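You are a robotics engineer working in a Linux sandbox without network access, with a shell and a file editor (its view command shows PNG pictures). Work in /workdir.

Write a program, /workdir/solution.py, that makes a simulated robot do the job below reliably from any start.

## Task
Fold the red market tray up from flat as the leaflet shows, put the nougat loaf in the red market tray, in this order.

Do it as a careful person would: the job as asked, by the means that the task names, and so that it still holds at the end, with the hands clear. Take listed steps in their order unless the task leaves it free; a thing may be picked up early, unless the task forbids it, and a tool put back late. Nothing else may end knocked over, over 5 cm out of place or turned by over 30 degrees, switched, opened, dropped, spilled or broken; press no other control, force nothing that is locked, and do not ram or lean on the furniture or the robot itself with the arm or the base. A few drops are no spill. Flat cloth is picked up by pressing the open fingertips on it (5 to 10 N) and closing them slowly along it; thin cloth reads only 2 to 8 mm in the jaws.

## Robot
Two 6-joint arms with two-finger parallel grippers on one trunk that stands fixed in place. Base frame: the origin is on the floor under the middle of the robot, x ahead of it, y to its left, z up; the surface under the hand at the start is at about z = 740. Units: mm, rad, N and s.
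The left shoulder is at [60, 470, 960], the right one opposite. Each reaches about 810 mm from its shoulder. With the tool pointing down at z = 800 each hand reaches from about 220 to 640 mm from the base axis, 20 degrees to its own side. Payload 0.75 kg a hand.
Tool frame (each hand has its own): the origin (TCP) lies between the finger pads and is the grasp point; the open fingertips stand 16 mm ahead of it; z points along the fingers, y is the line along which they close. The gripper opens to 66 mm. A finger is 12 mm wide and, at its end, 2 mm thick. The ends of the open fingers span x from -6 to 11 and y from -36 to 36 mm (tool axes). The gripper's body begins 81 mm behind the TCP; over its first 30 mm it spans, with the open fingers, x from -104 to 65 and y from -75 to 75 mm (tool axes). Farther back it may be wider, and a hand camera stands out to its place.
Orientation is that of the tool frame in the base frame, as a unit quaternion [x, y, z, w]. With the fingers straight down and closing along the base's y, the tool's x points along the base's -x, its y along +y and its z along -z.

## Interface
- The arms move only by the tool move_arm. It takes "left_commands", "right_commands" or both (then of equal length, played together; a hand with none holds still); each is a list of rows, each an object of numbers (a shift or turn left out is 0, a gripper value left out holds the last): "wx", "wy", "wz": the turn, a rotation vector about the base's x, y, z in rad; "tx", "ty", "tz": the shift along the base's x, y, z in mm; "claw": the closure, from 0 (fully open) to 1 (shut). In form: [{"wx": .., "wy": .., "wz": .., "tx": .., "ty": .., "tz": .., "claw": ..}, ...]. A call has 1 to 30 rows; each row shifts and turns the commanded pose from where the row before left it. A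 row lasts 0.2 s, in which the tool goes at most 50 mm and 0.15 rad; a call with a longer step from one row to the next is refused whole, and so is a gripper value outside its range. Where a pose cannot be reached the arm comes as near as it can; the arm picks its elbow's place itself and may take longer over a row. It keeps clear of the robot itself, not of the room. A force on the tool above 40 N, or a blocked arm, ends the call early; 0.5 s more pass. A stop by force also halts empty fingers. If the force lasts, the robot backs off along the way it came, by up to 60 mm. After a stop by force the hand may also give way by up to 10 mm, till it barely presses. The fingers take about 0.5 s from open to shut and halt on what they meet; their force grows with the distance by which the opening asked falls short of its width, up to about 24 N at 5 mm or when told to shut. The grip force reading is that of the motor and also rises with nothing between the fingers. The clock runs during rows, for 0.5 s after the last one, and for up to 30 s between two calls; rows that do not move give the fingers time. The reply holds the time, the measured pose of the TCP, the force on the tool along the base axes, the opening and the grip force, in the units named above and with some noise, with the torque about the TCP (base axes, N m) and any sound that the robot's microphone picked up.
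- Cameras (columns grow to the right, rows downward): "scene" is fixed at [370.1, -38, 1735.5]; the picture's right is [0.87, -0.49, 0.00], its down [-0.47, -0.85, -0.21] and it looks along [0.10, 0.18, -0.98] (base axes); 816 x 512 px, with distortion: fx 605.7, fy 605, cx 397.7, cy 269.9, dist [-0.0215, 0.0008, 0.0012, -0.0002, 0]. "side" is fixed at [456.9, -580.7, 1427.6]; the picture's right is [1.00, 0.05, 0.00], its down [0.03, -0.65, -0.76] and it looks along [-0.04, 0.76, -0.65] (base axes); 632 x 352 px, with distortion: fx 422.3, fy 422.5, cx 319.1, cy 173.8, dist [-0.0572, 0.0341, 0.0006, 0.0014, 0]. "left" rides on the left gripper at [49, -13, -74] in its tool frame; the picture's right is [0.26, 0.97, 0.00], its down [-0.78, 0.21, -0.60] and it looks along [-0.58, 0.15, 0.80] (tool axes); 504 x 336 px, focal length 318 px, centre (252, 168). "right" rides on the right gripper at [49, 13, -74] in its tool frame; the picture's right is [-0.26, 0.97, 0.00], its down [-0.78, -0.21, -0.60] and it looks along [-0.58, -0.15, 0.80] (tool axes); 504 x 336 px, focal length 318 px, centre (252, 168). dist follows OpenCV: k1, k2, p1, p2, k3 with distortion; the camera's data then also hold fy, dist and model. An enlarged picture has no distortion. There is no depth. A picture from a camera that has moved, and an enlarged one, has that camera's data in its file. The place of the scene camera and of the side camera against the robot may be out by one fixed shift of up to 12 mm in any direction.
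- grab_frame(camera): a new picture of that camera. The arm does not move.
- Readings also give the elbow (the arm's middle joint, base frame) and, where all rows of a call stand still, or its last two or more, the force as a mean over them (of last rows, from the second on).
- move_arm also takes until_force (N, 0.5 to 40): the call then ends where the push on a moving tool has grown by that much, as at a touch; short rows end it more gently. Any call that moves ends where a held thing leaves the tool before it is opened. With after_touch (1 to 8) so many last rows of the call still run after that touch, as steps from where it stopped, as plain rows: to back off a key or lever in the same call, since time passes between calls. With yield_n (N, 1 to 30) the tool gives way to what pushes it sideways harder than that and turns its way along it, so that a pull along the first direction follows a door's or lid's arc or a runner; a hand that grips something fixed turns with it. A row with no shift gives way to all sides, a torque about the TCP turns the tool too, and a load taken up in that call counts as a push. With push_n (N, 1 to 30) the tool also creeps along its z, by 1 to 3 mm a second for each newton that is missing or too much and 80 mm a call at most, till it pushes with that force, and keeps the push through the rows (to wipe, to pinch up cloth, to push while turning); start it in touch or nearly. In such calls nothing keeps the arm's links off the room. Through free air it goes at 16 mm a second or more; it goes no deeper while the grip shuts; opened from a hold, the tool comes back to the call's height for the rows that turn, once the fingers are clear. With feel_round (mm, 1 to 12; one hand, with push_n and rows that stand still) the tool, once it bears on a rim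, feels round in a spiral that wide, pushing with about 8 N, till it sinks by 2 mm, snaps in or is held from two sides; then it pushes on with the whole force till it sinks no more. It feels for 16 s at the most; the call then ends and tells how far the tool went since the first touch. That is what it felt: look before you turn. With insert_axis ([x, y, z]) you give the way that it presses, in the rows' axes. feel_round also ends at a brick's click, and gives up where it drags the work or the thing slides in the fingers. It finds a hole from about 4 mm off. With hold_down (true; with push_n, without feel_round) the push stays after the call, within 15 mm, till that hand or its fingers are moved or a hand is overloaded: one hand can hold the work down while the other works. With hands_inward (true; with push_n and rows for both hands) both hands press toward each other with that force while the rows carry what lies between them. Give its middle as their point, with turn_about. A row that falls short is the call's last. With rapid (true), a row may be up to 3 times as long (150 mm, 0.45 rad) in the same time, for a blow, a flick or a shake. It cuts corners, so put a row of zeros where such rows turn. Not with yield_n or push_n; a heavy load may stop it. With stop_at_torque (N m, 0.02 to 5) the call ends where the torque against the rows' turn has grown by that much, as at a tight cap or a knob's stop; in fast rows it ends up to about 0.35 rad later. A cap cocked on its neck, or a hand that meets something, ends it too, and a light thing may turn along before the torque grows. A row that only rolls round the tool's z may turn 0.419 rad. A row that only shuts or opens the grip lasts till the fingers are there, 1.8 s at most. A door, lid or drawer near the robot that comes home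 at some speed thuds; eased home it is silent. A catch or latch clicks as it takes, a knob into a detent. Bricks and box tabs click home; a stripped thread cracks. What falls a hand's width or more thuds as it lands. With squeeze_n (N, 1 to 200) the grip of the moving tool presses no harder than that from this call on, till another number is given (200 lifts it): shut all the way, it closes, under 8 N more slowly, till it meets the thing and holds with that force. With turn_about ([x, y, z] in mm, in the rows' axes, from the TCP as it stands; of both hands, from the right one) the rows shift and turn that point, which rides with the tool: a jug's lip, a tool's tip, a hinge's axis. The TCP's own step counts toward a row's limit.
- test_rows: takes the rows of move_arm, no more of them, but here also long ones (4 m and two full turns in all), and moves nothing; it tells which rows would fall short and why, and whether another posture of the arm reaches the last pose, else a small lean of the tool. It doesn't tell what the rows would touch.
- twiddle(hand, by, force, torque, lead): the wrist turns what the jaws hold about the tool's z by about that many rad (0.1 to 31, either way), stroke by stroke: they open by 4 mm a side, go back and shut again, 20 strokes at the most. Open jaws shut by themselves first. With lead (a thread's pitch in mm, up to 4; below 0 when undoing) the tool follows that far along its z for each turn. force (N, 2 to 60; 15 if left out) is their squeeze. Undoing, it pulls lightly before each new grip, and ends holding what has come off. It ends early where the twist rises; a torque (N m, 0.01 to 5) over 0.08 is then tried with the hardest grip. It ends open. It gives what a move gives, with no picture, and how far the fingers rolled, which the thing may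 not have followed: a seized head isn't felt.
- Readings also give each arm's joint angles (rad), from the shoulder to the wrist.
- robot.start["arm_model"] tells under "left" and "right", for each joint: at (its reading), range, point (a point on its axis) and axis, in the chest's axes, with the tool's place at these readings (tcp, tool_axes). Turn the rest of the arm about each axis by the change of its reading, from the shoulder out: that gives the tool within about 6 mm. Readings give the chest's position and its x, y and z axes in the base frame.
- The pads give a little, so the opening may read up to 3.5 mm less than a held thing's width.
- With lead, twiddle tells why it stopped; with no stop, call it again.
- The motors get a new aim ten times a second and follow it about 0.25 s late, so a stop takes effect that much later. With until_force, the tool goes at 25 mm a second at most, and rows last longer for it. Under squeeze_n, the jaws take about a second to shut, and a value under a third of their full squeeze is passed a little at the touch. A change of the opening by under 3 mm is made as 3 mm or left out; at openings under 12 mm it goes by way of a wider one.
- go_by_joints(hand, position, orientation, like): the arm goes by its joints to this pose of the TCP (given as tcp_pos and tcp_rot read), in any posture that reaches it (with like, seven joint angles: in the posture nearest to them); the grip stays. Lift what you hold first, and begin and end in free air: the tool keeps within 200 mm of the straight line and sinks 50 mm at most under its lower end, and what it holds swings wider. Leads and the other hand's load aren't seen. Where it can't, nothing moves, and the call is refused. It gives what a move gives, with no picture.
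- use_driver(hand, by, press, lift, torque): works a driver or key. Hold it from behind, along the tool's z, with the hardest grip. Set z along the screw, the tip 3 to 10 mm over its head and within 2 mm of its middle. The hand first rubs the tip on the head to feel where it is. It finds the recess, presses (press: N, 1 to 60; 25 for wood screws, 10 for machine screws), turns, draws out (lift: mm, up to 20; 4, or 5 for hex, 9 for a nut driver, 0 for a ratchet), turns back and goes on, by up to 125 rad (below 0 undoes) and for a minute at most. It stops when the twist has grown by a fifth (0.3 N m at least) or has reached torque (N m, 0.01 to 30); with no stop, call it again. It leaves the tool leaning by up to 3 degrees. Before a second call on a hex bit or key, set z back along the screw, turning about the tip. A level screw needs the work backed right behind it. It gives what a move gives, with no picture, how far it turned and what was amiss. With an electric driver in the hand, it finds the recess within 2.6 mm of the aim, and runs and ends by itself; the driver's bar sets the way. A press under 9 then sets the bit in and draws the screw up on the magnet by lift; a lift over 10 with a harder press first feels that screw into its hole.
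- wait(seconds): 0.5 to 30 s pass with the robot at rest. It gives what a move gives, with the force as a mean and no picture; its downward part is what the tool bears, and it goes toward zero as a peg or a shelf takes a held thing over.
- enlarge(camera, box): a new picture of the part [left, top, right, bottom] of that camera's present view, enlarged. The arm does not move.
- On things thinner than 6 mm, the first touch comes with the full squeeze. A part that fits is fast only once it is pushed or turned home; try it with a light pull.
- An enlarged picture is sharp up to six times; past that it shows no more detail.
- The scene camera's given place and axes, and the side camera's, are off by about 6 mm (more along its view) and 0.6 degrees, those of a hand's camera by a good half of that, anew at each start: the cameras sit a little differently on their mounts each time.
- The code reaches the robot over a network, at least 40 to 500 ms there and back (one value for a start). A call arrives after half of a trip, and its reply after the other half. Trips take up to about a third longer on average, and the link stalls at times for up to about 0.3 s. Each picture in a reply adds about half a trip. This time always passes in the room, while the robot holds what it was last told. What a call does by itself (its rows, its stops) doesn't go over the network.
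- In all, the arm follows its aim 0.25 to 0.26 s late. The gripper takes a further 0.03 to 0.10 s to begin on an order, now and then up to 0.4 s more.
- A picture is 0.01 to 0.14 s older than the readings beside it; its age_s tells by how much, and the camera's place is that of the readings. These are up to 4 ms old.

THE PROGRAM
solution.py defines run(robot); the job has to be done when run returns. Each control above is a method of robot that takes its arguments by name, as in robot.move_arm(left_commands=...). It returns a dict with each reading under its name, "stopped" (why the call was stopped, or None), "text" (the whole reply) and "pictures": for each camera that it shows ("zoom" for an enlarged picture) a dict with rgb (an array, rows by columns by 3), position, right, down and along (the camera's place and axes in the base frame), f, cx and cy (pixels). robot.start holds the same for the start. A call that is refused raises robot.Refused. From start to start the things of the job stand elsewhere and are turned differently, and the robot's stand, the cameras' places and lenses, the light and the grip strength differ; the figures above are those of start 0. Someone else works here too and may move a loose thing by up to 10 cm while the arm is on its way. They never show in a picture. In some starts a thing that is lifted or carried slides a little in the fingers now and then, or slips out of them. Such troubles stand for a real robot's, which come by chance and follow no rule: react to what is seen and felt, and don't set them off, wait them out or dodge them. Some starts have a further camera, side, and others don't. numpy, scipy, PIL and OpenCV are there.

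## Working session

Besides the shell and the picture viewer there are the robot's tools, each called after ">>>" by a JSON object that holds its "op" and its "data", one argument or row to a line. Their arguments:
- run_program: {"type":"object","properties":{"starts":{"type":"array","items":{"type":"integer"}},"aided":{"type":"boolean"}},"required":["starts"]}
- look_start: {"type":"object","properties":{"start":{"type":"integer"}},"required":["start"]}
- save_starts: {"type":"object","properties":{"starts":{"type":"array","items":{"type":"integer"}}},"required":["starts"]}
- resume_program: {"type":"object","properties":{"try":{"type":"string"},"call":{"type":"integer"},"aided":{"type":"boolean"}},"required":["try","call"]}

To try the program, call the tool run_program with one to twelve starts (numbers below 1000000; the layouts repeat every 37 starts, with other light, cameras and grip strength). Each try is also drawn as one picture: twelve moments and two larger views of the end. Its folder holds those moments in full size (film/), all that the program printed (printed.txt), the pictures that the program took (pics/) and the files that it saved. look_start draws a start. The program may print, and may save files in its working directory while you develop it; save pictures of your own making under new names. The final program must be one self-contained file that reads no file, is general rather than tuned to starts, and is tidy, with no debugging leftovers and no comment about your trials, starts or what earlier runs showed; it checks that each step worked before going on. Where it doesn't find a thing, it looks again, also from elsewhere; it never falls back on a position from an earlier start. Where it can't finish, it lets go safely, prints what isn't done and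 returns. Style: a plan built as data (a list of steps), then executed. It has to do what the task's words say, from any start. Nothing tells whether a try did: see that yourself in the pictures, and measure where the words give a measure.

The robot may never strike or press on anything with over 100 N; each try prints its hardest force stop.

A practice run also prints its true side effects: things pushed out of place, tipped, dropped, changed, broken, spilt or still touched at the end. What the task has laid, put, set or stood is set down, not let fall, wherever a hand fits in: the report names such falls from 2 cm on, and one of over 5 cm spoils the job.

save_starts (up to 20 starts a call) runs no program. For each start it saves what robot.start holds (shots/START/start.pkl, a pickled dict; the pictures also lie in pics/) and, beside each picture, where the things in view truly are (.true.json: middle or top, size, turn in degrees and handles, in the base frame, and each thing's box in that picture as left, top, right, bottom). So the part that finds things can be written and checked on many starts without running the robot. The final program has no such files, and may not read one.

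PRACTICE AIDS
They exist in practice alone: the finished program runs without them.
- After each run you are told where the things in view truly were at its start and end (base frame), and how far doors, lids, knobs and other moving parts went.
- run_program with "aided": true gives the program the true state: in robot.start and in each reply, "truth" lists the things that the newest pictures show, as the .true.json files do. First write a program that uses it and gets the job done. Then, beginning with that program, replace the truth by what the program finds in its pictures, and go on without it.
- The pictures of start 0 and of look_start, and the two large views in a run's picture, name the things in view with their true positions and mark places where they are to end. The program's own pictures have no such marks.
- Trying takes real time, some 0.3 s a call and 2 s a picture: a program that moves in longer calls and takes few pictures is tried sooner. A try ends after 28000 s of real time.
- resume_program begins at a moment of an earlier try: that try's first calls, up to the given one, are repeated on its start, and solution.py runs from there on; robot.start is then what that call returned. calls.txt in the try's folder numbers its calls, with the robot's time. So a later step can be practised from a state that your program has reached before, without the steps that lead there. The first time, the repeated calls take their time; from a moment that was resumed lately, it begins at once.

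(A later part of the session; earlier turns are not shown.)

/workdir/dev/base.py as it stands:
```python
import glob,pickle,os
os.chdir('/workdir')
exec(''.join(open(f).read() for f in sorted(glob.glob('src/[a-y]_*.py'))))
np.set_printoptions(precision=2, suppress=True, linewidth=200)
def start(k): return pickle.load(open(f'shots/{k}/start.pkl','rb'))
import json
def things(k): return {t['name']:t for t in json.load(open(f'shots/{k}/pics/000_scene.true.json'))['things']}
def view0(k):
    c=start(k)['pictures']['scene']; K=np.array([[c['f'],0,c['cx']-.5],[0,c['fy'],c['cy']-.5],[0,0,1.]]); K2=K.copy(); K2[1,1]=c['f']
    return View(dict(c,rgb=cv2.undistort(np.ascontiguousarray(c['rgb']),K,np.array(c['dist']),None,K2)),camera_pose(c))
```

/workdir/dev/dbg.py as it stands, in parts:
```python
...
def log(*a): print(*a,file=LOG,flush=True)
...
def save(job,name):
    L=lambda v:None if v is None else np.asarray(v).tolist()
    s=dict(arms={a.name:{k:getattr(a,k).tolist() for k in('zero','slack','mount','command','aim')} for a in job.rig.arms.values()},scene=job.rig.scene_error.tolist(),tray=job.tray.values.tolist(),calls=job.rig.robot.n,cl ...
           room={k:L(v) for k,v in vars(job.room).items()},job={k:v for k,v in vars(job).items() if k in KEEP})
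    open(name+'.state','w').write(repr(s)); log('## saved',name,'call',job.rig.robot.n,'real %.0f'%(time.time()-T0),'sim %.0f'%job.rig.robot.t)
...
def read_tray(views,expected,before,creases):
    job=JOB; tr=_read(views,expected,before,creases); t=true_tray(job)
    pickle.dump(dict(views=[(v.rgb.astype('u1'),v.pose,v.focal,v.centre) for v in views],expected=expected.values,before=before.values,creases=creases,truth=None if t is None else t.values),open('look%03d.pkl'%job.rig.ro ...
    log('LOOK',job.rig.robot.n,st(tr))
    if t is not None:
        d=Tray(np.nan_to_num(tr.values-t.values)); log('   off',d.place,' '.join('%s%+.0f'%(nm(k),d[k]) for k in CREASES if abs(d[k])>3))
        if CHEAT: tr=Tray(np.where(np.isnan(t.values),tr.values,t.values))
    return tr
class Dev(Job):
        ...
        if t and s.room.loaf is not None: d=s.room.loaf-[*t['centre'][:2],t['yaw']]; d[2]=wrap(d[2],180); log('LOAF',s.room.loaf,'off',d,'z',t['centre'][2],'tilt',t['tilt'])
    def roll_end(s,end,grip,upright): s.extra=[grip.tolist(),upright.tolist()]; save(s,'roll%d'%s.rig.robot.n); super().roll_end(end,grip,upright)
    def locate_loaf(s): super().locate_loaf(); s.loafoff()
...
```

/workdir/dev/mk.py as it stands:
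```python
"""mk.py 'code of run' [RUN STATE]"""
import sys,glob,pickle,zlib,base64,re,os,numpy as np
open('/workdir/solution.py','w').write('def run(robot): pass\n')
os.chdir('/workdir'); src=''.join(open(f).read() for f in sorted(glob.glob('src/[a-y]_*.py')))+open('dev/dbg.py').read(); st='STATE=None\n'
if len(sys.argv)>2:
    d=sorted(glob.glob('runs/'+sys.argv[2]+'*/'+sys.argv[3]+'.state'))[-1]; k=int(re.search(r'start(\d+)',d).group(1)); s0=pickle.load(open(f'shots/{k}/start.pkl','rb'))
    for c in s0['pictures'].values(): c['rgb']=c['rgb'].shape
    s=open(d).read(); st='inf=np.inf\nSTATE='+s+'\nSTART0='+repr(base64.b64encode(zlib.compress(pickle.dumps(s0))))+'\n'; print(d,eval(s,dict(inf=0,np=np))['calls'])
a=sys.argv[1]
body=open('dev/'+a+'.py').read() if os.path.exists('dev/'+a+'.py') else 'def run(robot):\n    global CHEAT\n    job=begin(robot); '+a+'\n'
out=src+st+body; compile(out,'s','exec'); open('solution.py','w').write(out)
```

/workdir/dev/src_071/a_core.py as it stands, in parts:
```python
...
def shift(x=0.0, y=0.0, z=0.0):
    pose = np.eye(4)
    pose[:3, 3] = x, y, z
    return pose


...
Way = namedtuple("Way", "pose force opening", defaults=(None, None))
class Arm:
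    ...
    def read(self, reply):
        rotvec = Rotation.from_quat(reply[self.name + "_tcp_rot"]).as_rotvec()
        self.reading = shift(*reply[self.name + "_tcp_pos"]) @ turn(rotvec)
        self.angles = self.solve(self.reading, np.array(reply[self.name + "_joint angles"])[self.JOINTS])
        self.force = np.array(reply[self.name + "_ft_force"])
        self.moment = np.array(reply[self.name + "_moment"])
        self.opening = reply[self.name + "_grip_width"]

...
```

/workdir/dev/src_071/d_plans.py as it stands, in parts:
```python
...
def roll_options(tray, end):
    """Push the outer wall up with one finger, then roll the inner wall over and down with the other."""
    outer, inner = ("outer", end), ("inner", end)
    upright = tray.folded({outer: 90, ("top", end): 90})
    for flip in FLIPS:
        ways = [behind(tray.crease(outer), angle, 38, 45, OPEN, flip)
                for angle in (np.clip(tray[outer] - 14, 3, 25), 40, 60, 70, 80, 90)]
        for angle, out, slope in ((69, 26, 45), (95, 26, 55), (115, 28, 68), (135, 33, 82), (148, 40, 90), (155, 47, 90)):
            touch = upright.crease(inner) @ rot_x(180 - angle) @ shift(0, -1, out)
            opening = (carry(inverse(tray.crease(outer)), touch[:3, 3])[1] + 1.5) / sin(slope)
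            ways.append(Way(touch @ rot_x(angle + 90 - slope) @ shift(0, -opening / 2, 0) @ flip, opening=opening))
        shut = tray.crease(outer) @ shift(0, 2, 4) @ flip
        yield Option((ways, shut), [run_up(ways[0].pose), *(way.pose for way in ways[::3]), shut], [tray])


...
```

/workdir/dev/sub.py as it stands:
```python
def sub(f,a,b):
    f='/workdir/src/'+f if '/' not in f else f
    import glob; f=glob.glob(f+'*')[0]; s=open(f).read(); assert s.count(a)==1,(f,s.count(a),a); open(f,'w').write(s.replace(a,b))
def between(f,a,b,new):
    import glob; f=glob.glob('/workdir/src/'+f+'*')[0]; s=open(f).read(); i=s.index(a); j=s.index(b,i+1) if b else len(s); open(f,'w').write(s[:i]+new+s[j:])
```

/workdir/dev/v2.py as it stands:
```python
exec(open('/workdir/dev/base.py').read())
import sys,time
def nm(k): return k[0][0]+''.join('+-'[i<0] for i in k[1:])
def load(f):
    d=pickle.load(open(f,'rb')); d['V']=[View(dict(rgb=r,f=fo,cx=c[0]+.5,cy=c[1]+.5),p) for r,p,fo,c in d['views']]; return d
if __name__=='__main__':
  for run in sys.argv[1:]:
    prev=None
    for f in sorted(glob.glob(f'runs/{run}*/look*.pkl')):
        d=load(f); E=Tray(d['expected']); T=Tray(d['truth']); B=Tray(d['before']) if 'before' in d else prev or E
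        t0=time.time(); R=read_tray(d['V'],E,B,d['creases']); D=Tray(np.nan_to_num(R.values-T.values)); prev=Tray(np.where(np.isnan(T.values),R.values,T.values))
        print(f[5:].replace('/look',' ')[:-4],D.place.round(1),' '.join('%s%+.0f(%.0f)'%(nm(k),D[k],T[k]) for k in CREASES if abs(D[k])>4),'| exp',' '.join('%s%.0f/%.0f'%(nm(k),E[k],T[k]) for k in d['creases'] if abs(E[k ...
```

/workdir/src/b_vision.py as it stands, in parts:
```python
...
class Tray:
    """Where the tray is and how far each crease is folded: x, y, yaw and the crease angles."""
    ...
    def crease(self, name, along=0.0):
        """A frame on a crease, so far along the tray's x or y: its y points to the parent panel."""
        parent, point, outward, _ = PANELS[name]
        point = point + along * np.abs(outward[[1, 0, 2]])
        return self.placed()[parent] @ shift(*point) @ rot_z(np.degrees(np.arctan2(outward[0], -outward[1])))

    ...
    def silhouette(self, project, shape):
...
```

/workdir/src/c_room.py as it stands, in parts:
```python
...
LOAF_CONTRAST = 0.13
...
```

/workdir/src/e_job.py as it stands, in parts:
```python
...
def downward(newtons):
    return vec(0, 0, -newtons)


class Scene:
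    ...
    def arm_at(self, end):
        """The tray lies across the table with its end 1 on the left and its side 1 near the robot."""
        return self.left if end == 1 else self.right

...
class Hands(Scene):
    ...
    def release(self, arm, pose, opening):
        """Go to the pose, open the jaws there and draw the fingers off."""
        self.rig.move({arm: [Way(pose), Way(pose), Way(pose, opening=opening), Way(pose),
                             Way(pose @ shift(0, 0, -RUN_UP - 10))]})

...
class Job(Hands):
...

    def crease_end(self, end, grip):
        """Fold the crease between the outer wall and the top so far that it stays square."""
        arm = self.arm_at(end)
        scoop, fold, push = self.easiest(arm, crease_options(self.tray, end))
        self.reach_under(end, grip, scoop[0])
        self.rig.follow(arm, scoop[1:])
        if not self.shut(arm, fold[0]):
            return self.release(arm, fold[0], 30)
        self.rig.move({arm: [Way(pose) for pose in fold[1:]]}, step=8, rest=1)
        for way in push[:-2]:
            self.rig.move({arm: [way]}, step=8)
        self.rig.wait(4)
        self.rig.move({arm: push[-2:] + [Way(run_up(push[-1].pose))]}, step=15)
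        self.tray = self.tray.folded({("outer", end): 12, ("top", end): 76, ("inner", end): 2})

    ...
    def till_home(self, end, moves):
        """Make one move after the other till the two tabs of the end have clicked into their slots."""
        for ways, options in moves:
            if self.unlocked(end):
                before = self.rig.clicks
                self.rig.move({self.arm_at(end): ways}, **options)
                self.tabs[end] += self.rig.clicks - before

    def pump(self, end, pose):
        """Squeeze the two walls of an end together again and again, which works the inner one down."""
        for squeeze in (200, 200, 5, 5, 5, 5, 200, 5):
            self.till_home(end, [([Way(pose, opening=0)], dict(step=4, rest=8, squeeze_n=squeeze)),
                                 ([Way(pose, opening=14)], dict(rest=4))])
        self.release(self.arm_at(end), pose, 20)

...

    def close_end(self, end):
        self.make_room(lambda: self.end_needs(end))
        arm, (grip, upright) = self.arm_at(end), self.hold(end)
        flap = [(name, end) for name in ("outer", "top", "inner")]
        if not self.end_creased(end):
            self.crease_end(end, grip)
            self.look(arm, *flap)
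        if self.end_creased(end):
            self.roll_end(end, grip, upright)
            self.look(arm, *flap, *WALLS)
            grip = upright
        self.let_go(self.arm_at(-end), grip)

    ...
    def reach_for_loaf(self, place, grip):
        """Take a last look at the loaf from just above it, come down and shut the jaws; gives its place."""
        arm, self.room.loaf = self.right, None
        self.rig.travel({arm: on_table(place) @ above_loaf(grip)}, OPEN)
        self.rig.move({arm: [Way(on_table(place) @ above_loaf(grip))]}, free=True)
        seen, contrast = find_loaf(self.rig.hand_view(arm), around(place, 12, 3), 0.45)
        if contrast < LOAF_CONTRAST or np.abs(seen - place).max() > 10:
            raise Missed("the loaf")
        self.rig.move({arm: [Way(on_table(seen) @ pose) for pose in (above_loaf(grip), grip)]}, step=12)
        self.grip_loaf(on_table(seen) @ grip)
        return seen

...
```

```bash
cd /workdir && f(){ echo == $1; awk "/STEP $2/,/STEP $(($2+1))/" runs/$1/log.txt | grep "crease_end" | grep -v "travel\|approach" | sed 's/crease_end//g; s/close_end//; s/  */ /g' | cut -c1-120 | head -${3:-15}; }; f 072_start16 6; f 072_start7 6; f 072_start25 6;  f 072_start25 7; f 072_start3 7
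```

```text
== 072_start16
 * left option 1 strain 0.58
 261 reach_under< r e[0,-1,-2] r[0,0,0] F[4,-3,-3] w0.8 | @407,93/90 w+=68 tilt16
 265 reach_under< r e[-1,0,0] r[0,0,0] F[0,0,12] w0.8 | @407,91/90 w+=84 o+=4 i+=2
 266 follow< l e[2,1,1] r[0,0,0] F[1,1,-5] w32.0 | o+=39 t+=8 i+=7 tilt1
 267 follow< l e[2,1,0] r[0,0,0] F[2,4,2] w16.1 | o+=41 t+=6 i+=5
 268 follow< l e[3,1,-1] r[0,-1,0] F[2,4,3] w16.1 | o+=43 t+=3 i+=2
 269 shut< l e[-1,0,-1] r[0,0,0] F[-2,-2,0] w1.3 | o+=45 i+=0
 270 < l e[-1,0,1] r[0,0,0] F[-3,-4,0] w1.1 | @407,93/91 o+=7 t+=63 i+=2
 271 < l e[-1,1,0] r[0,0,0] F[-4,-4,-3] w22.1 | o+=15 t+=40
 272 < l e[0,1,1] r[-1,0,0] F[-1,-4,-2] w22.1 | 
 273 < l e[2,1,-1] r[0,0,0] F[4,4,0] w22.2 | o+=23 t+=44
 274 < l e[3,0,1] r[0,0,0] F[4,5,2] w22.3 | o+=29 t+=61
 275 < l e[11,-5,0] r[0,-1,0] F[10,6,3] w20.6 | e+-=88 o+=22 t+=81
 276 < l e[14,-7,2] r[0,-1,1] F[11,6,4] w20.8 | @408,91/90 e+-=105 o+=16 t+=94
 277 < l e[15,-8,2] r[0,-1,1] F[11,4,8] w20.2 | e+-=112 o+=9 t+=108
== 072_start7
 * left option 1 strain 0.55
 282 reach_under< r e[3,-3,-1] r[0,0,0] F[5,-4,-3] w1.1 | @414,91/90 w+=69 tilt15
 286 reach_under< r e[0,0,3] r[0,0,0] F[1,-1,12] w1.1 | @413,88/90 w+=84 o+=4
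 287 follow< l e[1,0,-1] r[0,0,0] F[0,1,-3] w32.1 | o+=38 t+=8 i+=7 tilt1
 288 follow< l e[0,-1,0] r[-1,0,0] F[0,-2,1] w16.2 | o+=42 t+=6 i+=5
 289 follow< l e[1,0,1] r[0,0,0] F[3,3,2] w16.3 | o+=44 t+=3 i+=1
 290 shut< l e[0,1,1] r[0,0,0] F[-1,-1,0] w1.5 | 
 291 < l e[-1,0,2] r[0,0,0] F[-3,-5,0] w1.3 | o+=6 t+=64
 292 < l e[-1,1,0] r[0,0,0] F[-3,-6,-3] w22.3 | o+=14 t+=39
 293 < l e[-1,0,1] r[0,0,0] F[-2,-6,-4] w22.3 | 
 294 < l e[0,2,2] r[0,0,0] F[4,5,0] w22.3 | o+=24 t+=44
 295 < l e[2,0,2] r[0,0,0] F[5,4,1] w22.6 | o+=29 t+=62 i+=4
 296 < l e[9,-5,4] r[0,-1,1] F[10,6,4] w21.8 | e+-=88 o+=24 t+=81
 297 < l e[13,-7,4] r[0,-1,1] F[11,5,4] w22.1 | e+-=107 o+=16 t+=96
 298 < l e[13,-8,5] r[0,-1,1] F[11,8,8] w21.4 | @415,86/89 e+-=114 o+=12 t+=114
== 072_start25
 * left option 1 strain 0.53
 251 reach_under< r e[-1,-2,-4] r[0,0,0] F[3,-1,-4] w0.7 | @420,90/90 w+=70 tilt13
 255 reach_under< r e[-3,1,1] r[0,0,0] F[-2,1,12] w0.7 | w+=84 o+=4 t+=2 i+=2
 256 follow< l e[1,1,-3] r[0,0,0] F[1,0,-4] w32.0 | o+=38 t+=8 i+=7 tilt1
 257 follow< l e[0,1,-1] r[0,0,0] F[0,0,-4] w32.0 | o+=40 tilt1
 258 follow< l e[1,1,1] r[0,0,0] F[1,3,3] w16.3 | o+=43 t+=6 i+=5
 259 follow< l e[3,1,-1] r[0,0,0] F[3,4,2] w16.3 | t+=3 i+=2
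 260 shut< l e[2,0,-1] r[0,0,0] F[1,1,2] w1.0 | 
 261 < l e[0,1,0] r[0,0,0] F[-4,-6,-1] w1.4 | @418,90/91 o+=4 t+=65
 262 < l e[1,2,-1] r[0,-1,0] F[-3,-5,-4] w22.1 | o+=13 t+=41
 263 < l e[2,3,-1] r[0,0,0] F[-2,-4,-5] w22.1 | 
 264 < l e[1,4,0] r[0,0,0] F[3,4,1] w22.1 | o+=22 t+=47
 265 < l e[4,-1,0] r[0,0,0] F[5,4,2] w22.4 | o+=26 t+=65 i+=4
 266 < l e[10,-4,1] r[0,-1,0] F[8,5,4] w22.8 | e+-=89 o+=19 t+=84
 267 < l e[12,-6,2] r[0,-1,1] F[9,5,5] w20.4 | @420,89/90 e+-=106 o+=14 t+=117
== 072_start25
 * right option 0 strain 0.71
 339 reach_under< l e[-1,-1,-3] r[0,0,0] F[-2,-3,-3] w0.7 | @423,-48/80 w+=79 e++=85 w-=79 e+-=85 o+=73 t+=44 i+=66 tilt
 344 reach_under< l e[0,-2,2] r[0,0,0] F[1,0,15] w0.7 | @424,-48/80 w+=84 e++=82 o+=50 o-=6 t-=2 i-=2
 345 follow< r e[-2,-1,-1] r[0,0,0] F[-1,-1,-5] w32.0 | o-=41 t-=7 i-=6 tilt1
 346 follow< r e[-1,-2,-2] r[0,0,0] F[-3,2,3] w16.0 | o-=45 t-=5 i-=4
 347 follow< r e[-2,-3,-1] r[0,0,0] F[-3,3,2] w16.0 | o-=48 t-=1 i-=1
 348 shut< r e[-2,0,-2] r[0,0,0] F[-2,0,3] w1.4 | o-=45 tilt1
 349 < r e[-2,-2,0] r[0,0,0] F[3,-5,0] w1.0 | o-=5 t-=66
 350 < r e[-1,0,-1] r[0,0,0] F[4,-4,-4] w22.1 | o-=14 t-=42
 351 < r e[0,-1,0] r[0,0,0] F[3,-3,-4] w22.1 | 
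 352 < r e[0,-1,0] r[0,0,0] F[-5,4,1] w22.1 | o-=24 t-=48
 353 < r e[-5,-4,0] r[0,0,0] F[-7,5,3] w22.4 | t-=78 i-=3
 354 < r e[-6,-6,1] r[0,1,0] F[-10,5,4] w21.8 | @426,-47/81 e--=97 o-=18 t-=120
 355 < r e[-6,-6,1] r[0,1,0] F[-6,1,2] w22.1 | w-=80 e--=116 o-=5 t-=128 i-=6
 356 < r e[-3,-7,3] r[0,0,0] F[-5,2,3] w22.1 | e-+=86 e--=122 t-=140
== 072_start3
 * right option 0 strain 0.73
 345 reach_under< l e[0,-1,-1] r[0,0,0] F[-2,-1,-4] w0.8 | 
 349 reach_under< l e[3,2,0] r[0,0,0] F[0,0,12] w0.8 | @402,-16/90 o-=5 t-=2 i-=2
 350 follow< r e[-1,1,-1] r[0,0,0] F[-1,1,-4] w31.9 | e-+=86 o-=40 t-=8 i-=7
 351 follow< r e[-1,0,0] r[0,0,0] F[-2,3,3] w16.0 | o-=43 t-=6 i-=5
 352 follow< r e[-2,0,0] r[0,0,0] F[-4,3,3] w16.1 | t-=2 i-=1
 353 shut< r e[0,1,-1] r[0,0,0] F[0,-1,2] w1.3 | w-=87 o-=45
 354 < r e[0,1,-1] r[0,0,0] F[3,-3,0] w1.1 | e-+=82 o-=2 t-=70
 355 < r e[2,1,-1] r[0,0,0] F[3,-4,-4] w22.1 | o-=11 t-=45
 356 < r e[1,1,-1] r[0,0,0] F[2,-4,-3] w22.1 | 
 357 < r e[-1,0,-1] r[0,0,0] F[-4,4,1] w22.3 | o-=15 t-=58 i-=3
 358 < r e[-3,-2,0] r[0,0,0] F[-6,4,3] w22.4 | t-=86 i-=6
 359 < r e[-3,-3,2] r[0,0,0] F[-7,5,4] w22.3 | e--=99 o-=12 t-=120 i-=8
 360 < r e[-3,-4,2] r[0,0,0] F[-7,5,6] w22.3 | e--=124 o-=6 t-=135
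 361 < r e[-3,-4,2] r[0,0,0] F[-3,2,4] w22.5 | e-+=85 e--=134 o-=-0 t-=143
```

```bash
cd /workdir && g(){ grep -v "travel\|approach" | sed 's/close_end//; s/  */ /g; s/ r\[[-01,]*\]//' | cut -c1-${1:-135}; }; awk '/^   268 /,/^   340 /' runs/072_start25/log.txt | g | awk '!/till_home/ || NR%2==0' ; echo; awk '/^   362 /,/^   372 /' runs/072_start3/log.txt | g
```

```text
 268 crease_end< l e[11,-7,2] F[8,4,5] w20.4 | e+-=118 o+=6 t+=132
 270 crease_end< l e[1,-1,-1] F[-1,-1,-4] w23.1 | e++=79 e+-=84 o+=14 t+=77 i+=2
LOOK 273 @422,90/91 w+=84 e++=80 e-+=81 w-=78 e+-=86 e--=88 o+=14 t+=75 i+=4
 off [ 2.9 -0.3 -0.7] e--+4
## saved roll273 call 273 real 824 sim 806
 * roll_end left option 1 strain 0.40
 274 reach_under<roll_end r e[-2,0,-6] F[0,-1,-4] w0.7 | @418,89/90 w+=72 tilt12
 278 reach_under<roll_end r e[-1,1,1] F[-3,3,13] w0.7 | w+=84
 279 follow<roll_end l e[1,1,-4] F[0,-1,-5] w66.0 | o+=38 tilt1
 280 follow<roll_end l e[0,0,-3] F[-2,-4,-5] w66.0 | e++=81 o+=43 tilt1
 281 follow<roll_end l e[2,1,-3] F[1,0,-5] w66.0 | w+=88 e++=86 o+=58 tilt4
 282 roll_end<roll_end r e[-1,1,1] F[-6,5,10] w0.7 | w+=92 e++=89 o+=60 tilt1
 283 follow<roll_end l e[4,-1,-2] F[3,4,2] w66.0 | o+=67
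 284 follow<roll_end l e[4,-1,-2] F[3,3,1] w66.0 | o+=70 tilt1
 285 follow<roll_end l e[4,-1,-2] F[3,4,1] w66.0 | e+-=89 o+=83 t+=76 tilt1
 286 follow<roll_end l e[5,-3,-2] F[4,3,1] w66.0 | e+-=99 o+=90 t+=70 tilt1
 287 follow<roll_end l e[4,-2,-1] F[2,-2,2] w42.2 | @423,88/89 e+-=97
 288 follow<roll_end l e[3,-2,1] F[3,1,0] w39.4 | e+-=100 t+=66 i+=26
 289 follow<roll_end l e[2,-3,1] F[3,4,3] w34.3 | e+-=95 t+=60 i+=54
 290 follow<roll_end l e[2,-5,2] F[3,4,5] w28.6 | e+-=94 t+=56 i+=81
 291 follow<roll_end l e[1,-5,2] F[4,3,3] w28.2 | e+-=91 t+=54 i+=94
 292 follow<roll_end l e[2,-2,-2] F[2,2,2] w27.5 | e+-=89 t+=56
 293 follow<roll_end l e[2,0,-4] F[-5,-5,-4] w27.5 | @423,90/90
 294 follow<roll_end l e[2,2,-7] F[-5,-4,-6] w27.5 | 
 296 till_home<pump l e[-6,5,-2] F[-7,-3,-5] w22.1 | tilt1
 298 till_home<pump l e[-6,5,-2] F[-7,-3,-6] w21.8 | t+=24 tilt1
 300 till_home<pump l e[-5,4,-2] F[-7,-5,-5] w22.4 | tilt1
 302 till_home<pump l e[-5,4,-2] F[-6,-4,-5] w22.4 | tilt1
 304 till_home<pump l e[-5,4,-2] F[-5,-2,-6] w22.4 | tilt1
 306 till_home<pump l e[-4,4,-1] F[-5,-2,-6] w22.4 | tilt1
 308 till_home<pump l e[-4,4,-1] F[-3,0,-6] w21.4 | tilt1
 310 till_home<pump l e[-4,4,-1] F[-2,1,-5] w21.8 | tilt1
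 311 release<pump l e[1,3,-12] F[-4,-4,-14] w21.1 | @424,101/91 i+=135 o-=15 tilt15
 TEXT 312 stopped in row 1 (left hand): the held thing left the tool; the commanded pose is now the measured one
LOOK 314 @426,97/90 w+=83 e++=90 e-+=81 w-=82 e+-=90 e--=88 o+=86 t+=84 i+=94
 off [ 4.4 -3. -1.8] w+-7 e--+4 t++29 i++13 o--8
 315 release<let_go r e[11,-3,14] r[-1,-2,1] F[6,-6,-2] w25.8 | @422,94/91 w+=81 i+=74 o-=1
LOOK 319 @423,93/91 w+=82 e++=90 e-+=81 w-=82 e+-=90 e--=88 o+=84 t+=82 i+=94
 off [ 0.9 -1.1 -0.3] e--+4 t++27 i++20
## saved s6 call 319 real 921 sim 896
#### STEP 7 close the right end
 * to [424. -50. 80.]
 * move_tray right option 2 strain 0.91
 324 shut<slide r e[-1,0,1] F[-6,3,2] w0.7 | @424,94/91
 325 slide<move_tray r e[0,1,0] F[4,-3,-3] w0.7 | @422,-48/80 o+=84 t+=53 i+=72
 326 release<slide r e[2,0,-3] F[5,-4,-4] w29.9 | 
LOOK 330 @425,-50/80 w+=82 e++=90 e-+=81 w-=83 e+-=90 e--=89 o+=83 t+=80 i+=94
 off [ 3.4 -2.2 -0.3] e--+5 t++28 i++23
 * hold left option 0 strain 0.59
 334 shut<hold l e[-2,-2,3] F[3,4,2] w0.7 | @424,-50/80 w+=84 t+=51 i+=70
 335 hold< l e[-2,-3,2] F[0,-1,10] w0.7 | 
LOOK 338 @427,-50/79 w+=84 e++=90 e-+=81 w-=83 e+-=90 e--=89 o+=82 t+=78 i+=95
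 off [ 3.5 -0.4 -0.8] e--+5 t++28 i++25
 * crease_end right option 0 strain 0.71
 339 reach_under<crease_end l e[-1,-1,-3] F[-2,-3,-3] w0.7 | @423,-48/80 w+=79 e++=85 w-=79 e+-=85 o+=73 t+=44 i+=66 tilt5
 344 reach_under<crease_end l e[0,-2,2] F[1,0,15] w0.7 | @424,-48/80 w+=84 e++=82 o+=50 o-=6 t-=2 i-=2
 345 follow<crease_end r e[-2,-1,-1] F[-1,-1,-5] w32.0 | o-=41 t-=7 i-=6 tilt1
 346 follow<crease_end r e[-1,-2,-2] F[-3,2,3] w16.0 | o-=45 t-=5 i-=4
 347 follow<crease_end r e[-2,-3,-1] F[-3,3,2] w16.0 | o-=48 t-=1 i-=1
 348 shut<crease_end r e[-2,0,-2] F[-2,0,3] w1.4 | o-=45 tilt1
 349 crease_end< r e[-2,-2,0] F[3,-5,0] w1.0 | o-=5 t-=66
 350 crease_end< r e[-1,0,-1] F[4,-4,-4] w22.1 | o-=14 t-=42
 351 crease_end< r e[0,-1,0] F[3,-3,-4] w22.1 | 
 352 crease_end< r e[0,-1,0] F[-5,4,1] w22.1 | o-=24 t-=48
 353 crease_end< r e[-5,-4,0] F[-7,5,3] w22.4 | t-=78 i-=3
 354 crease_end< r e[-6,-6,1] F[-10,5,4] w21.8 | @426,-47/81 e--=97 o-=18 t-=120
 355 crease_end< r e[-6,-6,1] F[-6,1,2] w22.1 | w-=80 e--=116 o-=5 t-=128 i-=6
 356 crease_end< r e[-3,-7,3] F[-5,2,3] w22.1 | e-+=86 e--=122 t-=140
 358 crease_end< r e[-2,-2,-2] F[-1,0,-2] w21.8 | e-+=78 w-=76 e--=85 o-=11 t-=82 i-=2
LOOK 361 @430,-44/80 w+=85 e++=90 e-+=81 w-=79 e+-=90 e--=89 o+=78 t+=78 i+=95 o-=9 t-=75 i-=11
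 off [ 4.3 2.5 -0.5] e+++7 e-++3 e+-+6 e--+4 o++28 t++34 i++30 t--8 i-+9
## saved roll361 call 361 real 1006 sim 988
 * roll_end right option 0 strain 0.68
 362 reach_under<roll_end l e[1,0,-4] F[-1,-1,-2] w0.7 | @421,-45/80 w+=71 tilt13
 366 reach_under<roll_end l e[1,0,2] F[3,3,12] w0.7 | w+=83 o-=17
 367 follow<roll_end r e[0,1,-4] F[0,0,-5] w66.0 | w+=86 e-+=82 o-=42 tilt3
 368 follow<roll_end r e[1,1,-4] F[2,-4,-6] w66.0 | e++=84 o-=44 tilt3
 369 follow<roll_end r e[0,2,-6] F[0,-1,-5] w66.0 | w+=87 e-+=87 o-=64 tilt4
 370 roll_end<roll_end l e[1,0,2] F[4,5,9] w0.7 | w+=92 e++=88 e-+=89 o-=68 tilt2
 371 follow<roll_end r e[0,-1,-2] F[-4,3,0] w66.0 | e--=87 o-=80 t-=81 tilt1
 372 follow<roll_end r e[-1,-2,-4] F[-5,4,2] w66.0 | e--=100 o-=89 t-=73 tilt1
 373 follow<roll_end r e[-6,-5,-5] F[-7,4,1] w66.0 | @424,-45/81 e--=103 tilt1
 374 follow<roll_end r e[-7,-9,-5] F[-6,-1,-3] w66.0 | tilt2
 375 follow<roll_end r e[-10,-13,-5] F[-4,-6,-6] w66.0 | tilt2
 376 follow<roll_end r e[-7,-9,-2] F[-3,-1,2] w42.2 | @430,-40/82 e-+=95 e--=100 t-=70
 377 follow<roll_end r e[-6,-6,-3] F[-8,4,4] w42.2 | e-+=90
 378 follow<roll_end r e[-5,-4,-3] F[-7,5,3] w42.5 | i-=4
 379 follow<roll_end r e[-4,-3,-2] F[-4,1,1] w39.1 | e-+=92 e--=99 t-=63 i-=35
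 380 follow<roll_end r e[-3,-1,-2] F[-3,0,2] w39.4 | i-=33
 381 follow<roll_end r e[-2,0,-1] F[-2,-1,5] w39.4 | 
 TEXT 382 stopped in row 2 (right hand): the held thing left the tool; the commanded pose is now the measured one
 382 follow<roll_end r e[0,0,0] F[0,-2,0] w33.0 | e-+=90 e--=97 t-=60 i-=50
 383 follow<roll_end r e[2,-4,7] F[-4,2,3] w35.4 | @434,-37/82 t-=64 i-=38
 384 follow<roll_end r e[3,-4,9] F[0,-2,4] w35.7 | @432,-39/82 i-=46
 385 follow<roll_end r e[4,-4,10] F[-4,3,3] w31.6 | e--=92 t-=59 i-=76
 386 follow<roll_end r e[4,-2,9] F[0,1,3] w31.6 | w-=78 e--=89 t-=61
 387 follow<roll_end r e[5,-4,10] r[-1,-2,0] F[-4,3,4] w27.9 | t-=58 i-=90
 388 follow<roll_end r e[5,-1,9] F[1,-1,2] w27.2 | @430,-41/81 i-=94
 390 till_home<pump r e[3,0,3] F[2,-1,-4] w14.3 | w+=90 t-=70 i-=102
 392 till_home<pump r e[2,-1,4] F[4,-3,-3] w14.3 | i-=105
 394 till_home<pump r e[2,-3,5] F[4,-4,-2] w13.9 | t-=86 i-=93
 TEXT 396 heard: click, click
 397 release<pump r e[2,-3,3] F[2,0,-2] w20.1 | 
LOOK 400 @435,-37/81 w+=91 e++=90 e-+=90 w-=88 e+-=90 e--=90 o+=76 t+=77 i+=95 o-=85 t-=78 i-=94
 off [ 4.4 3.4 -0.2] e+-+6 o++27 t++32 i++29 o--4 t--11 i-+3
 401 release<let_go l e[2,-9,13] r[-1,1,2] F[-4,-6,-3] w25.8 | @430,-43/82
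LOOK 405 @437,-32/82 w+=89 e++=90 e-+=90 w-=90 e+-=90 e--=90 o+=72 t+=76 i+=95 o-=83 t-=76 i-=94
 off [ 6.6 10.5 -0.4] w-+3 e+-+6 o++23 t++31 i++28 o--6 t--12 i-+3
## saved s7 call 405 real 1096 sim 1072
#### STEP 8 set the long walls upright
## saved s8 call 405 real 1096 sim 1072
#### STEP 9 press the tabs home
 * seat_tabs left option 0 strain 1.07
 411 till_home<seat_tabs l e[0,2,-1] F[6,7,4] w29.9 | o+=49
 413 till_home<seat_tabs l e[1,2,-2] F[4,4,10] w29.9 | tilt1
 414 let_up<seat_tabs l e[-2,-1,-1] F[-2,-2,-3] w29.9 | 
 * seat_tabs left option 1 strain 1.04
 419 till_home<pump l e[-17,-6,29] r[-2,3,0] F[0,-2,-1] w13.9 | @429,-75/82 e++=87 e+-=85 o+=52 t+=30 i+=26
 421 till_home<pump l e[-17,-5,26] r[-2,3,0] F[-4,-5,-1] w13.9 | o+=45 t+=41 i+=18
 423 till_home<pump l e[-16,-5,27] r[-2,3,0] F[-4,-6,-1] w13.6 | t+=41 i+=16
 425 till_home<pump l e[-16,-5,29] r[-2,3,0] F[4,4,-1] w14.3 | i+=18
 427 till_home<pump l e[-16,-6,29] r[-2,3,0] F[0,-2,0] w13.9 | i+=21
 429 till_home<pump l e[-17,-6,28] r[-2,3,0] F[-1,-1,0] w13.6 | i+=18
 431 till_home<pump l e[-17,-6,29] r[-2,3,0] F[-3,-2,0] w13.9 | @428,-87/82 i+=21
 433 till_home<pump l e[-17,-6,29] r[-2,3,0] F[-1,0,0] w13.6 | i+=21
 434 release<pump l e[-7,-4,-1] r[-3,4,1] F[-5,-6,-2] w19.7 | @428,-87/83
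LOOK 437 @434,-79/83 w+=89 e++=90 e-+=90 w-=90 e+-=90 e--=90 o+=72 t+=77 i+=95 o-=80 t-=75 i-=94
 off [ 6. 7.8 -0.4] e+++5 e+-+6 o++32 t++45 i++74 o--10 t--13 i-+4
 * seat_tabs left option 0 strain 1.45
 443 till_home<seat_tabs l e[3,1,-12] F[-7,-7,4] w29.9 | w-=88 tilt1
 445 till_home<seat_tabs l e[4,1,-12] F[1,2,3] w29.6 | o+=38 tilt1
 446 let_up<seat_tabs l e[2,1,-49] F[0,0,-3] w29.9 | 
 * seat_tabs left option 1 strain 1.42
 451 till_home<pump l e[1,0,0] F[-1,-1,3] w13.9 | @440,-78/79
 453 till_home<pump l e[1,0,1] F[-5,-4,1] w13.9 | o+=33
 455 till_home<pump l e[3,0,0] F[3,4,0] w13.9 | @439,-80/78 e++=84
 457 till_home<pump l e[2,-1,2] F[1,1,1] w13.9 | 
 459 till_home<pump l e[1,-1,4] F[4,6,1] w13.9 | 
 461 till_home<pump l e[2,-1,3] F[-5,-6,0] w13.9 | 
 463 till_home<pump l e[1,-2,9] F[-2,-2,1] w13.9 | @439,-85/78
 465 till_home<pump l e[1,-2,9] F[6,6,0] w13.9 | 
 466 release<pump l e[1,-3,-40] F[6,6,0] w19.7 | 
LOOK 470 @444,-33/66 w+=87 e++=90 e-+=90 w-=90 e+-=90 e--=90 o+=71 t+=77 i+=95 o-=78 t-=74 i-=95
 off [ 8. 14.6 -0.9] e+++6 e+-+6 o++47 t++45 i++74 o--11 t--14 i-+4
 * seat_tabs right option 0 strain 0.24
 475 till_home<seat_tabs r e[-3,3,-5] F[1,-1,2] w29.9 | 
 477 till_home<seat_tabs r e[-6,4,-10] F[1,0,2] w29.9 | 
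 478 let_up<seat_tabs r e[0,2,-1] F[0,-1,-2] w29.9 | 
 * seat_tabs right option 0 strain 1.03
 483 till_home<pump r e[-3,0,-2] F[-3,1,3] w14.6 | 
 485 till_home<pump r e[-3,0,-3] F[-3,1,2] w13.9 | 
 487 till_home<pump r e[-3,0,-3] F[-3,2,3] w13.9 | 
 489 till_home<pump r e[-2,0,-3] F[-3,2,4] w13.9 | @445,-31/67
 491 till_home<pump r e[-2,-1,-3] F[0,0,5] w13.9 | @445,-31/67 e+-=84
 493 till_home<pump r e[-2,-1,-3] F[2,0,4] w13.9 | 
 495 till_home<pump r e[-2,-1,-3] F[2,-1,3] w14.3 | @446,-29/66
 497 till_home<pump r e[-1,-1,-3] F[1,-1,3] w14.3 | 
 498 release<pump r e[-1,-2,-4] F[1,0,-3] w20.1 | @446,-30/66
LOOK 501 @455,-21/66 w+=89 e++=90 e-+=90 w-=90 e+-=90 e--=90 o+=70 t+=77 i+=95 o-=76 t-=74 i-=95
 off [ 8.7 8.9 -0.1] e+++5 e+-+7 o++39 t++45 i++74 o--13 t--15 i-+3
 * seat_tabs left option 0 strain 1.37
 507 till_home<seat_tabs l e[1,2,-5] F[2,7,1] w29.6 | 
 509 till_home<seat_tabs l e[2,5,-10] F[0,-3,4] w29.6 | 
 510 let_up<seat_tabs l e[-1,1,-5] F[-1,-3,-2] w29.6 | 
 * seat_tabs left option 1 strain 1.35
 515 till_home<pump l e[-1,-6,15] r[-2,1,0] F[-2,-7,0] w13.9 | 
 517 till_home<pump l e[-1,-6,15] r[-2,1,0] F[-2,-7,-1] w13.9 | o+=30
 519 till_home<pump l e[-2,-6,14] r[-2,1,0] F[-3,-6,-1] w13.6 | 
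 521 till_home<pump l e[-2,-5,13] r[-2,1,0] F[-4,-7,0] w13.9 | 
 523 till_home<pump l e[-2,-4,13] r[-2,1,0] F[1,2,0] w13.9 | 
 525 till_home<pump l e[-2,-4,11] r[-2,1,0] F[2,7,-1] w13.9 | 
 527 till_home<pump l e[-2,-4,11] r[-2,1,0] F[-2,-2,-1] w13.9 | 
 529 till_home<pump l e[-2,-3,10] F[2,7,0] w13.9 | 
 530 release<pump l e[1,0,-1] F[-1,-2,-4] w19.7 | 
LOOK 534 @457,-15/62 w+=89 e++=90 e-+=90 w-=91 e+-=90 e--=90 o+=69 t+=77 i+=95 o-=74 t-=74 i-=95
 off [ 9.4 10.7 -0.9] e+++3 e+-+6 o++38 t++45 i++74 o--15 t--16 i-+4
 * seat_tabs right option 0 strain 0.48
 539 till_home<seat_tabs r e[-4,2,-6] F[-4,1,1] w29.9 | 
 541 till_home<seat_tabs r e[-6,2,-11] r[1,2,0] F[-5,0,2] w29.9 | @447,-28/62
 542 let_up<seat_tabs r e[2,1,-1] F[1,0,-2] w29.9 | 
 * seat_tabs right option 0 strain 1.16
 547 till_home<pump r e[1,-1,1] F[-1,0,2] w14.3 | 
 549 till_home<pump r e[1,-1,0] F[0,-1,0] w14.3 | 
 551 till_home<pump r e[0,-1,0] F[-3,0,2] w13.9 | 
 553 till_home<pump r e[0,-1,-1] F[-2,1,1] w13.9 | 
 555 till_home<pump r e[0,-1,-1] F[-3,0,1] w13.9 | 
 557 till_home<pump r e[0,-1,-1] F[-5,2,1] w13.9 | 
 559 till_home<pump r e[-1,-1,-2] F[0,0,2] w14.3 | 
 561 till_home<pump r e[-1,-1,-2] F[-3,2,2] w13.9 | 
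 562 release<pump r e[1,-2,-3] F[1,-1,-3] w20.1 | 
LOOK 565 @465,-0/62 w+=91 e++=90 e-+=90 w-=91 e+-=90 e--=90 o+=67 t+=77 i+=96 o-=72 t-=73 i-=95
 off [ 9.1 10.7 -0.8] e+++3 e+-+6 o++36 t++45 i++74 o--17 t--16 i-+3
Traceback (most recent call last):
 File "solution.py", line 1697, in play
 try: carry_out(job,step)
 ~~~~~~~~~^^^^^^^^^^
 File "solution.py", line 1589, in carry_out
 raise Failed("it did not work")
<run_path>.Failed: it did not work

## saved fail call 565 real 1372 sim 1455
```

```bash
cd /workdir && cp -r src dev/src_072 && cat > /tmp/ed.py <<'EOF'
exec(open('dev/sub.py').read())
sub('e_','''        if contrast < LOAF_CONTRAST or np.abs(seen - place).max() > 10:''','''        if contrast < LOAF_CONTRAST / 2.5 or np.abs(seen - place).max() > 10:      # the hand shades it''')
sub('d_','''(135, 33, 82), (148, 40, 90), (155, 47, 90)):''','''(135, 30, 82), (150, 33, 90), (163, 36, 90)):''')
sub('d_','''        shut = tray.crease(outer) @ shift(0, 2, 4) @ flip''','''        shut = tray.crease(outer) @ shift(0, 2, 3) @ flip''')
between('e_','    def pump(','    def roll_end','''    def pump(self, end, low):
        """Squeeze the two walls of an end together and stroke them downwards, which draws the inner one home."""
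        high = shift(0, 0, 9) @ low
        for squeeze in (8, 8, 10, 10):
            self.till_home(end, [([Way(high, opening=14)], dict(step=4)),
                                 ([Way(high, opening=0)], dict(rest=7, squeeze_n=squeeze)),
                                 ([Way(low, downward(1.5 * squeeze))], dict(step=2, rest=3)),
                                 ([Way(low), Way(low, opening=14)], dict(rest=3))])
        self.release(self.arm_at(end), low, 20)

''')
EOF
python3 /tmp/ed.py; ls runs/072_start4/*.state runs/072_start25/roll*.state runs/072_start7/roll*.state | xargs -n1 basename | tr '\n' ' '; python3 dev/mk.py 'job.roll_end(1,*map(np.array,job.extra)); job.look(job.left,("outer",1),("top",1),("inner",1),*WALLS)' 072_start4 roll280
```

```text
roll273.state roll361.state fail.state roll280.state roll331.state roll381.state roll431.state s0.state s1.state s2.state s3.state s4.state s5.state roll303.state roll354.state roll403.state roll483.state runs/072_start4/roll280.state 280
```

>>> {"op": "resume_program", "data": {
  "try": "072_start4",
  "call": 280,
  "aided": true
}}

```text
start 4: the program ran to its end; ended at 959 s after 39 calls; force stops 0; side effects: market tray front is still touched; picture: runs/075_start4/film.png
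truly, at the start (base frame, mm): red market tray middle [522.0, 216.0, 741.0], turned -167.0 degrees; nougat loaf middle [416.0, -117.0, 757.0], turned -87.0 degrees; red market tray inside top [523.0, 212.0, 742.0], turned -167.0 degrees; red market tray right front ear middle [398.0, 264.0, 741.0], turned to 0.0 degrees (shut 90.0, open 0.0); red market tray front wall middle [506.0, 290.0, 741.0], turned to -0.0 degrees (shut 90.0, open 0.0); red market tray right outer wall middle [411.0, 191.0, 741.0], turned to 0.0 degrees (shut 90.0, open 0.0); red market tray right wall top middle [386.0, 185.0, 741.0], turned to -0.0 degrees (shut 90.0, open 0.0); red market tray right inner wall middle [361.0, 180.0, 741.0], turned to -0.0 degrees (shut 90.0, open 0.0); red market tray right back ear middle [431.0, 120.0, 741.0], turned to 0.0 degrees (shut 90.0, open 0.0); red market tray left front ear middle [614.0, 313.0, 741.0], turned to -0.0 degrees (shut 90.0, open 0.0); red market tray back wall middle [539.0, 142.0, 741.0], turned to -0.0 degrees (shut 90.0, open 0.0); red market tray left outer wall middle [634.0, 241.0, 741.0], turned to 0.0 degrees (shut 90.0, open 0.0); red market tray left wall top middle [659.0, 247.0, 741.0], turned to -0.0 degrees (shut 90.0, open 0.0); red market tray left inner wall middle [684.0, 252.0, 741.0], turned to -0.0 degrees (shut 90.0, open 0.0); red market tray left back ear middle [647.0, 168.0, 741.0], turned to 0.0 degrees (shut 90.0, open 0.0)
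truly, at the end (base frame, mm): red market tray middle [405.0, 87.0, 741.0], turned -90.0 degrees; nougat loaf middle [543.0, -265.0, 757.0], turned -1.0 degrees; red market tray inside top [409.0, 87.0, 742.0], turned -90.0 degrees; red market tray right front ear middle [376.0, -3.0, 764.0], turned to 84.6 degrees (shut 90.0, open 0.0); red market tray front wall middle [354.0, 87.0, 765.0], turned to 90.4 degrees (shut 90.0, open 0.0); red market tray right outer wall middle [406.0, -27.0, 742.0], turned to 0.3 degrees (shut 90.0, open 0.0); red market tray right back ear middle [438.0, -3.0, 766.0], turned to 84.7 degrees (shut 90.0, open 0.0); red market tray right wall top middle [406.0, -53.0, 742.0], turned to 0.4 degrees (shut 90.0, open 0.0); red market tray back wall middle [460.0, 88.0, 765.0], turned to 83.2 degrees (shut 90.0, open 0.0); red market tray right inner wall middle [406.0, -78.0, 743.0], turned to -0.0 degrees (shut 90.0, open 0.0); red market tray left front ear middle [376.0, 176.0, 763.0], turned to 89.4 degrees (shut 90.0, open 0.0); red market tray left inner wall middle [405.0, 173.0, 766.0], turned to 97.0 degrees (shut 90.0, open 0.0); red market tray left wall top middle [405.0, 176.0, 788.0], turned to 82.1 degrees (shut 90.0, open 0.0); red market tray left outer wall middle [405.0, 178.0, 765.0], turned to 89.4 degrees (shut 90.0, open 0.0); red market tray left back ear middle [438.0, 176.0, 765.0], turned to 89.4 degrees (shut 90.0, open 0.0)
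truly, parts that move: red market tray right front ear turns from 90 (shut) to 0 (open) degrees: 0 at the start, -1.6 to 145.9 on the way, 84.6 at the end; red market tray front wall turns from 90 (shut) to 0 (open) degrees: -0 at the start, -0.2 to 129.5 on the way, 90.4 at the end; red market tray right outer wall turns from 90 (shut) to 0 (open) degrees: 0 at the start, -2.1 to 1.6 on the way, 0.3 at the end; red market tray right wall top turns from 90 (shut) to 0 (open) degrees: -0 at the start, -0 to 0.6 on the way, 0.4 at the end; red market tray right inner wall turns from 90 (shut) to 0 (open) degrees: -0 at the start, -0 to -0 on the way, -0 at the end; red market tray right back ear turns from 90 (shut) to 0 (open) degrees: 0 at the start, 0 to 146.5 on the way, 84.7 at the end; red market tray left front ear turns from 90 (shut) to 0 (open) degrees: -0 at the start, -0 to 143.9 on the way, 89.4 at the end; red market tray back wall turns from 90 (shut) to 0 (open) degrees: -0 at the start, -0.1 to 130.5 on the way, 83.2 at the end
```

```bash
cd /workdir && cat > dev/G <<'EOF'
#!/bin/bash
# G RUN [from] : terse log
cd /workdir; d=$(ls -d runs/${1}*/ | tail -1); tail -n +${2:-1} $d/log.txt | grep -v "travel\|approach" | sed 's/<[a-z_]*//; s/  */ /g; s/ r\[[-01,]*\]//; s/till_home/P/; s/follow/f/' | cut -c1-${3:-120}
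EOF
chmod +x dev/G; dev/G 075 11
```

```text
 289 f l e[5,-2,-1] F[2,0,-4] w65.9 | o+=66
 290 f l e[4,-2,0] F[1,1,-4] w65.9 | e+-=87 o+=81 tilt1
 291 f l e[4,-3,0] F[4,4,2] w65.9 | e++=90 e+-=94 o+=90
 292 f l e[2,-3,1] F[1,-1,3] w42.1 | @405,88/88 o+=88 t+=69 i+=4
 293 f l e[1,-2,3] F[1,1,1] w39.4 | e+-=99 o+=91 t+=65 i+=28
 294 f l e[1,-2,2] F[2,4,5] w39.4 | t+=62 i+=37
 295 f l e[1,-2,-1] F[3,4,3] w35.6 | e+-=94 t+=55 i+=70
 296 f l e[0,-2,1] F[2,4,3] w26.7 | e+-=89 o+=88 t+=53 i+=87
 297 f l e[-2,-1,1] F[3,3,4] w24.3 | t+=49 i+=101
 TEXT 298 stopped in row 1 (left hand): the held thing left the tool; the commanded pose is now the measured one
 298 f l e[0,0,0] F[0,1,0] w17.0 | w-=78 t+=51 i+=111
 299 f l e[-3,-1,3] F[-1,0,2] w16.7 | 
 300 P l e[-6,-1,4] F[-6,-5,-4] w13.0 | @407,89/89 t+=54 i+=115 tilt1
 301 P l e[-3,-2,4] F[-4,-3,0] w5.7 | w-=80 o+=90 t+=60 i+=120 tilt1
 302 P l e[-2,0,1] F[-2,-1,10] w5.9 | t+=68 i+=112
 303 P l e[-1,1,1] F[2,3,0] w14.0 | w-=82 t+=70 i+=106
 304 P l e[-2,0,3] F[-1,0,-4] w14.0 | @405,90/90 i+=103
 305 P l e[-1,-2,5] F[-2,-1,0] w5.9 | i+=109
 306 P l e[-1,0,1] F[-3,-1,9] w5.9 | t+=79 i+=101
 307 P l e[1,0,1] F[3,5,2] w13.8 | 
 308 P l e[1,-1,3] F[0,0,-4] w13.8 | 
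 309 P l e[-1,-1,4] F[-2,-1,0] w5.7 | 
 310 P l e[-1,0,1] F[-3,-2,11] w5.7 | 
 311 P l e[1,0,1] F[2,3,0] w13.8 | i+=99
 312 P l e[0,-1,3] F[0,0,-4] w13.8 | 
 313 P l e[-1,-2,4] F[0,0,-1] w5.7 | i+=101
 314 P l e[-1,-1,1] F[-3,-3,11] w5.7 | t+=83 i+=98
 315 P l e[0,0,1] F[2,3,1] w13.8 | 
 316 release l e[-3,-5,7] F[-1,1,-3] w19.7 | 
LOOK 319 @404,91/90 w+=92 e++=89 e-+=85 w-=85 e+-=90 e--=86 o+=88 t+=71 i+=94
 off [-0.1 0.8 0.4] t+-11
```

```bash
cd /workdir && n=$(grep -n "^   361 " runs/072_start3/log.txt | head -1 | cut -d: -f1); dev/G 072_start3 $n 150 | head -14; ls runs/072_start3/look* | sed 's/.*look//' | tr '\n' ' ' | tail -c 120; cat > dev/v5.py <<'EOF'
"""v5.py RUN CALL: draw the look with truth (green) and result (blue)"""
__name__='x'; exec(open('/workdir/dev/v2.py').read())
from PIL import Image
d=load(glob.glob(f'runs/{sys.argv[1]}*/look{int(sys.argv[2]):03d}.pkl')[0]); E=Tray(d['expected']); T=Tray(np.where(np.isnan(d['truth']),d['expected'],d['truth'])); R=read_tray(d['V'],E,Tray(d['before']),d['creases']); ims=[]
for v in d['V']:
    a=v.rgb.astype('u1').copy()
    for t,c in((T,(0,255,0)),(R,(0,0,255))):
        cv2.drawContours(a,cv2.findContours(t.silhouette(v.project,v.card.shape),cv2.RETR_LIST,1)[0],-1,c,1)
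    ims.append(cv2.resize(a,(a.shape[1]*380//a.shape[0],380)))
Image.fromarray(np.hstack(ims)).save('dev/a.png'); print(E.values.round(),R.values.round(),T.values.round(),sep='\n')
EOF
```

```text
## saved roll361 call 361 real 984 sim 980
 * roll_end right option 0 strain 0.52
 362 reach_under l e[1,1,-4] F[-1,-1,-4] w0.9 | 
 366 reach_under l e[3,2,-1] F[1,1,10] w0.9 | @382,-51/89 e-+=84
 367 f r e[-3,0,-1] F[0,0,-4] w66.1 | e-+=86 o-=36
 368 f r e[-5,-1,-2] F[-1,1,-3] w66.1 | e-+=88 e--=88 o-=54
 369 f r e[-4,-1,-1] F[-1,0,-5] w66.1 | o-=58
 370 roll_end l e[3,2,-1] F[1,0,12] w0.9 | o-=60
 371 f r e[-3,-1,0] F[-1,0,-4] w66.1 | o-=63
 372 f r e[-3,-1,0] F[-3,1,-2] w66.1 | o-=67
 373 f r e[-3,-2,0] F[-3,4,3] w66.1 | o-=78
 374 f r e[-4,-1,-1] F[-5,3,3] w66.1 | e-+=89 e--=89 o-=86
 375 f r e[-2,0,1] F[0,-2,2] w42.0 | @385,-49/90
 376 f r e[-1,1,1] F[-1,0,-3] w39.1 | t-=94
326.pkl 335.pkl 344.pkl 366.pkl 371.pkl 380.pkl 394.pkl 399.pkl 408.pkl 429.pkl 434.pkl 444.pkl 453.pkl 474.pkl 479.pkl 
```

```bash
cd /workdir && sed -i 's|d=$(ls -d runs/${1}\*/ . tail -1)|d=$(ls -d runs/${1}/ 2>/dev/null \|\| ls -d runs/${1}*/ \| tail -1)|' dev/G dev/C && sed -i "s|glob.glob(f'runs/{sys.argv\[1\]}\*/look|glob.glob(f'runs/{sys.argv[1]}/look|" dev/v5.py && sed -i "s|d=sorted(glob.glob('runs/'+sys.argv\[2\]+'\*/'+sys.argv\[3\]+'.state'))\[-1\]|d=sorted(glob.glob('runs/'+sys.argv[2]+'/'+sys.argv[3]+'.state') or glob.glob('runs/'+sys.argv[2]+'*/'+sys.argv[3]+'.state'))[-1]|" dev/mk.py; n=$(grep -n "^   361 " runs/072_start3/log.txt | head -1 | cut -d: -f1); dev/G 072_start3 $n 150 | head -8; python3 dev/v5.py 072_start3 366
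```

```text
 361 crease_end r e[-3,-4,2] F[-3,2,4] w22.5 | e-+=85 e--=134 o-=-0 t-=143
 363 crease_end r e[-1,-1,-2] F[1,0,-4] w22.1 | e-+=82 e--=84 o-=9 t-=85 i-=2
LOOK 366 @363,-56/49 w+=91 e++=90 e-+=85 w-=88 e+-=90 e--=86 o+=89 t+=67 i+=94
 off [-37.7 -39.4 -40.3] e-++3 t+-21 i++4 o--10 t--84
 367 release l e[1,1,-1] F[-1,-6,-3] w25.8 | 
LOOK 371 @402,-18/89 w+=82 e++=90 e-+=85 w-=90 e+-=90 e--=86 o+=87 t+=67 i+=94
 off [ 0.8 -0.9 -0.4] w+-8 e-++3 t+-22 i++4 o--9 t--84
 * hold left option 0 strain 0.86
[406. -19.  90.  91.  90.  85.  89.  90.  86.  89.  67.  94.  12.  76.   2.]
[363. -56.  49.  91.  90.  85.  88.  90.  86.  89.  67.  94.  -0.   1.   1.]
[401. -17.  89.  90.  89.  82.  88.  89.  84.  89.  88.  91.   9.  85.   2.]
```

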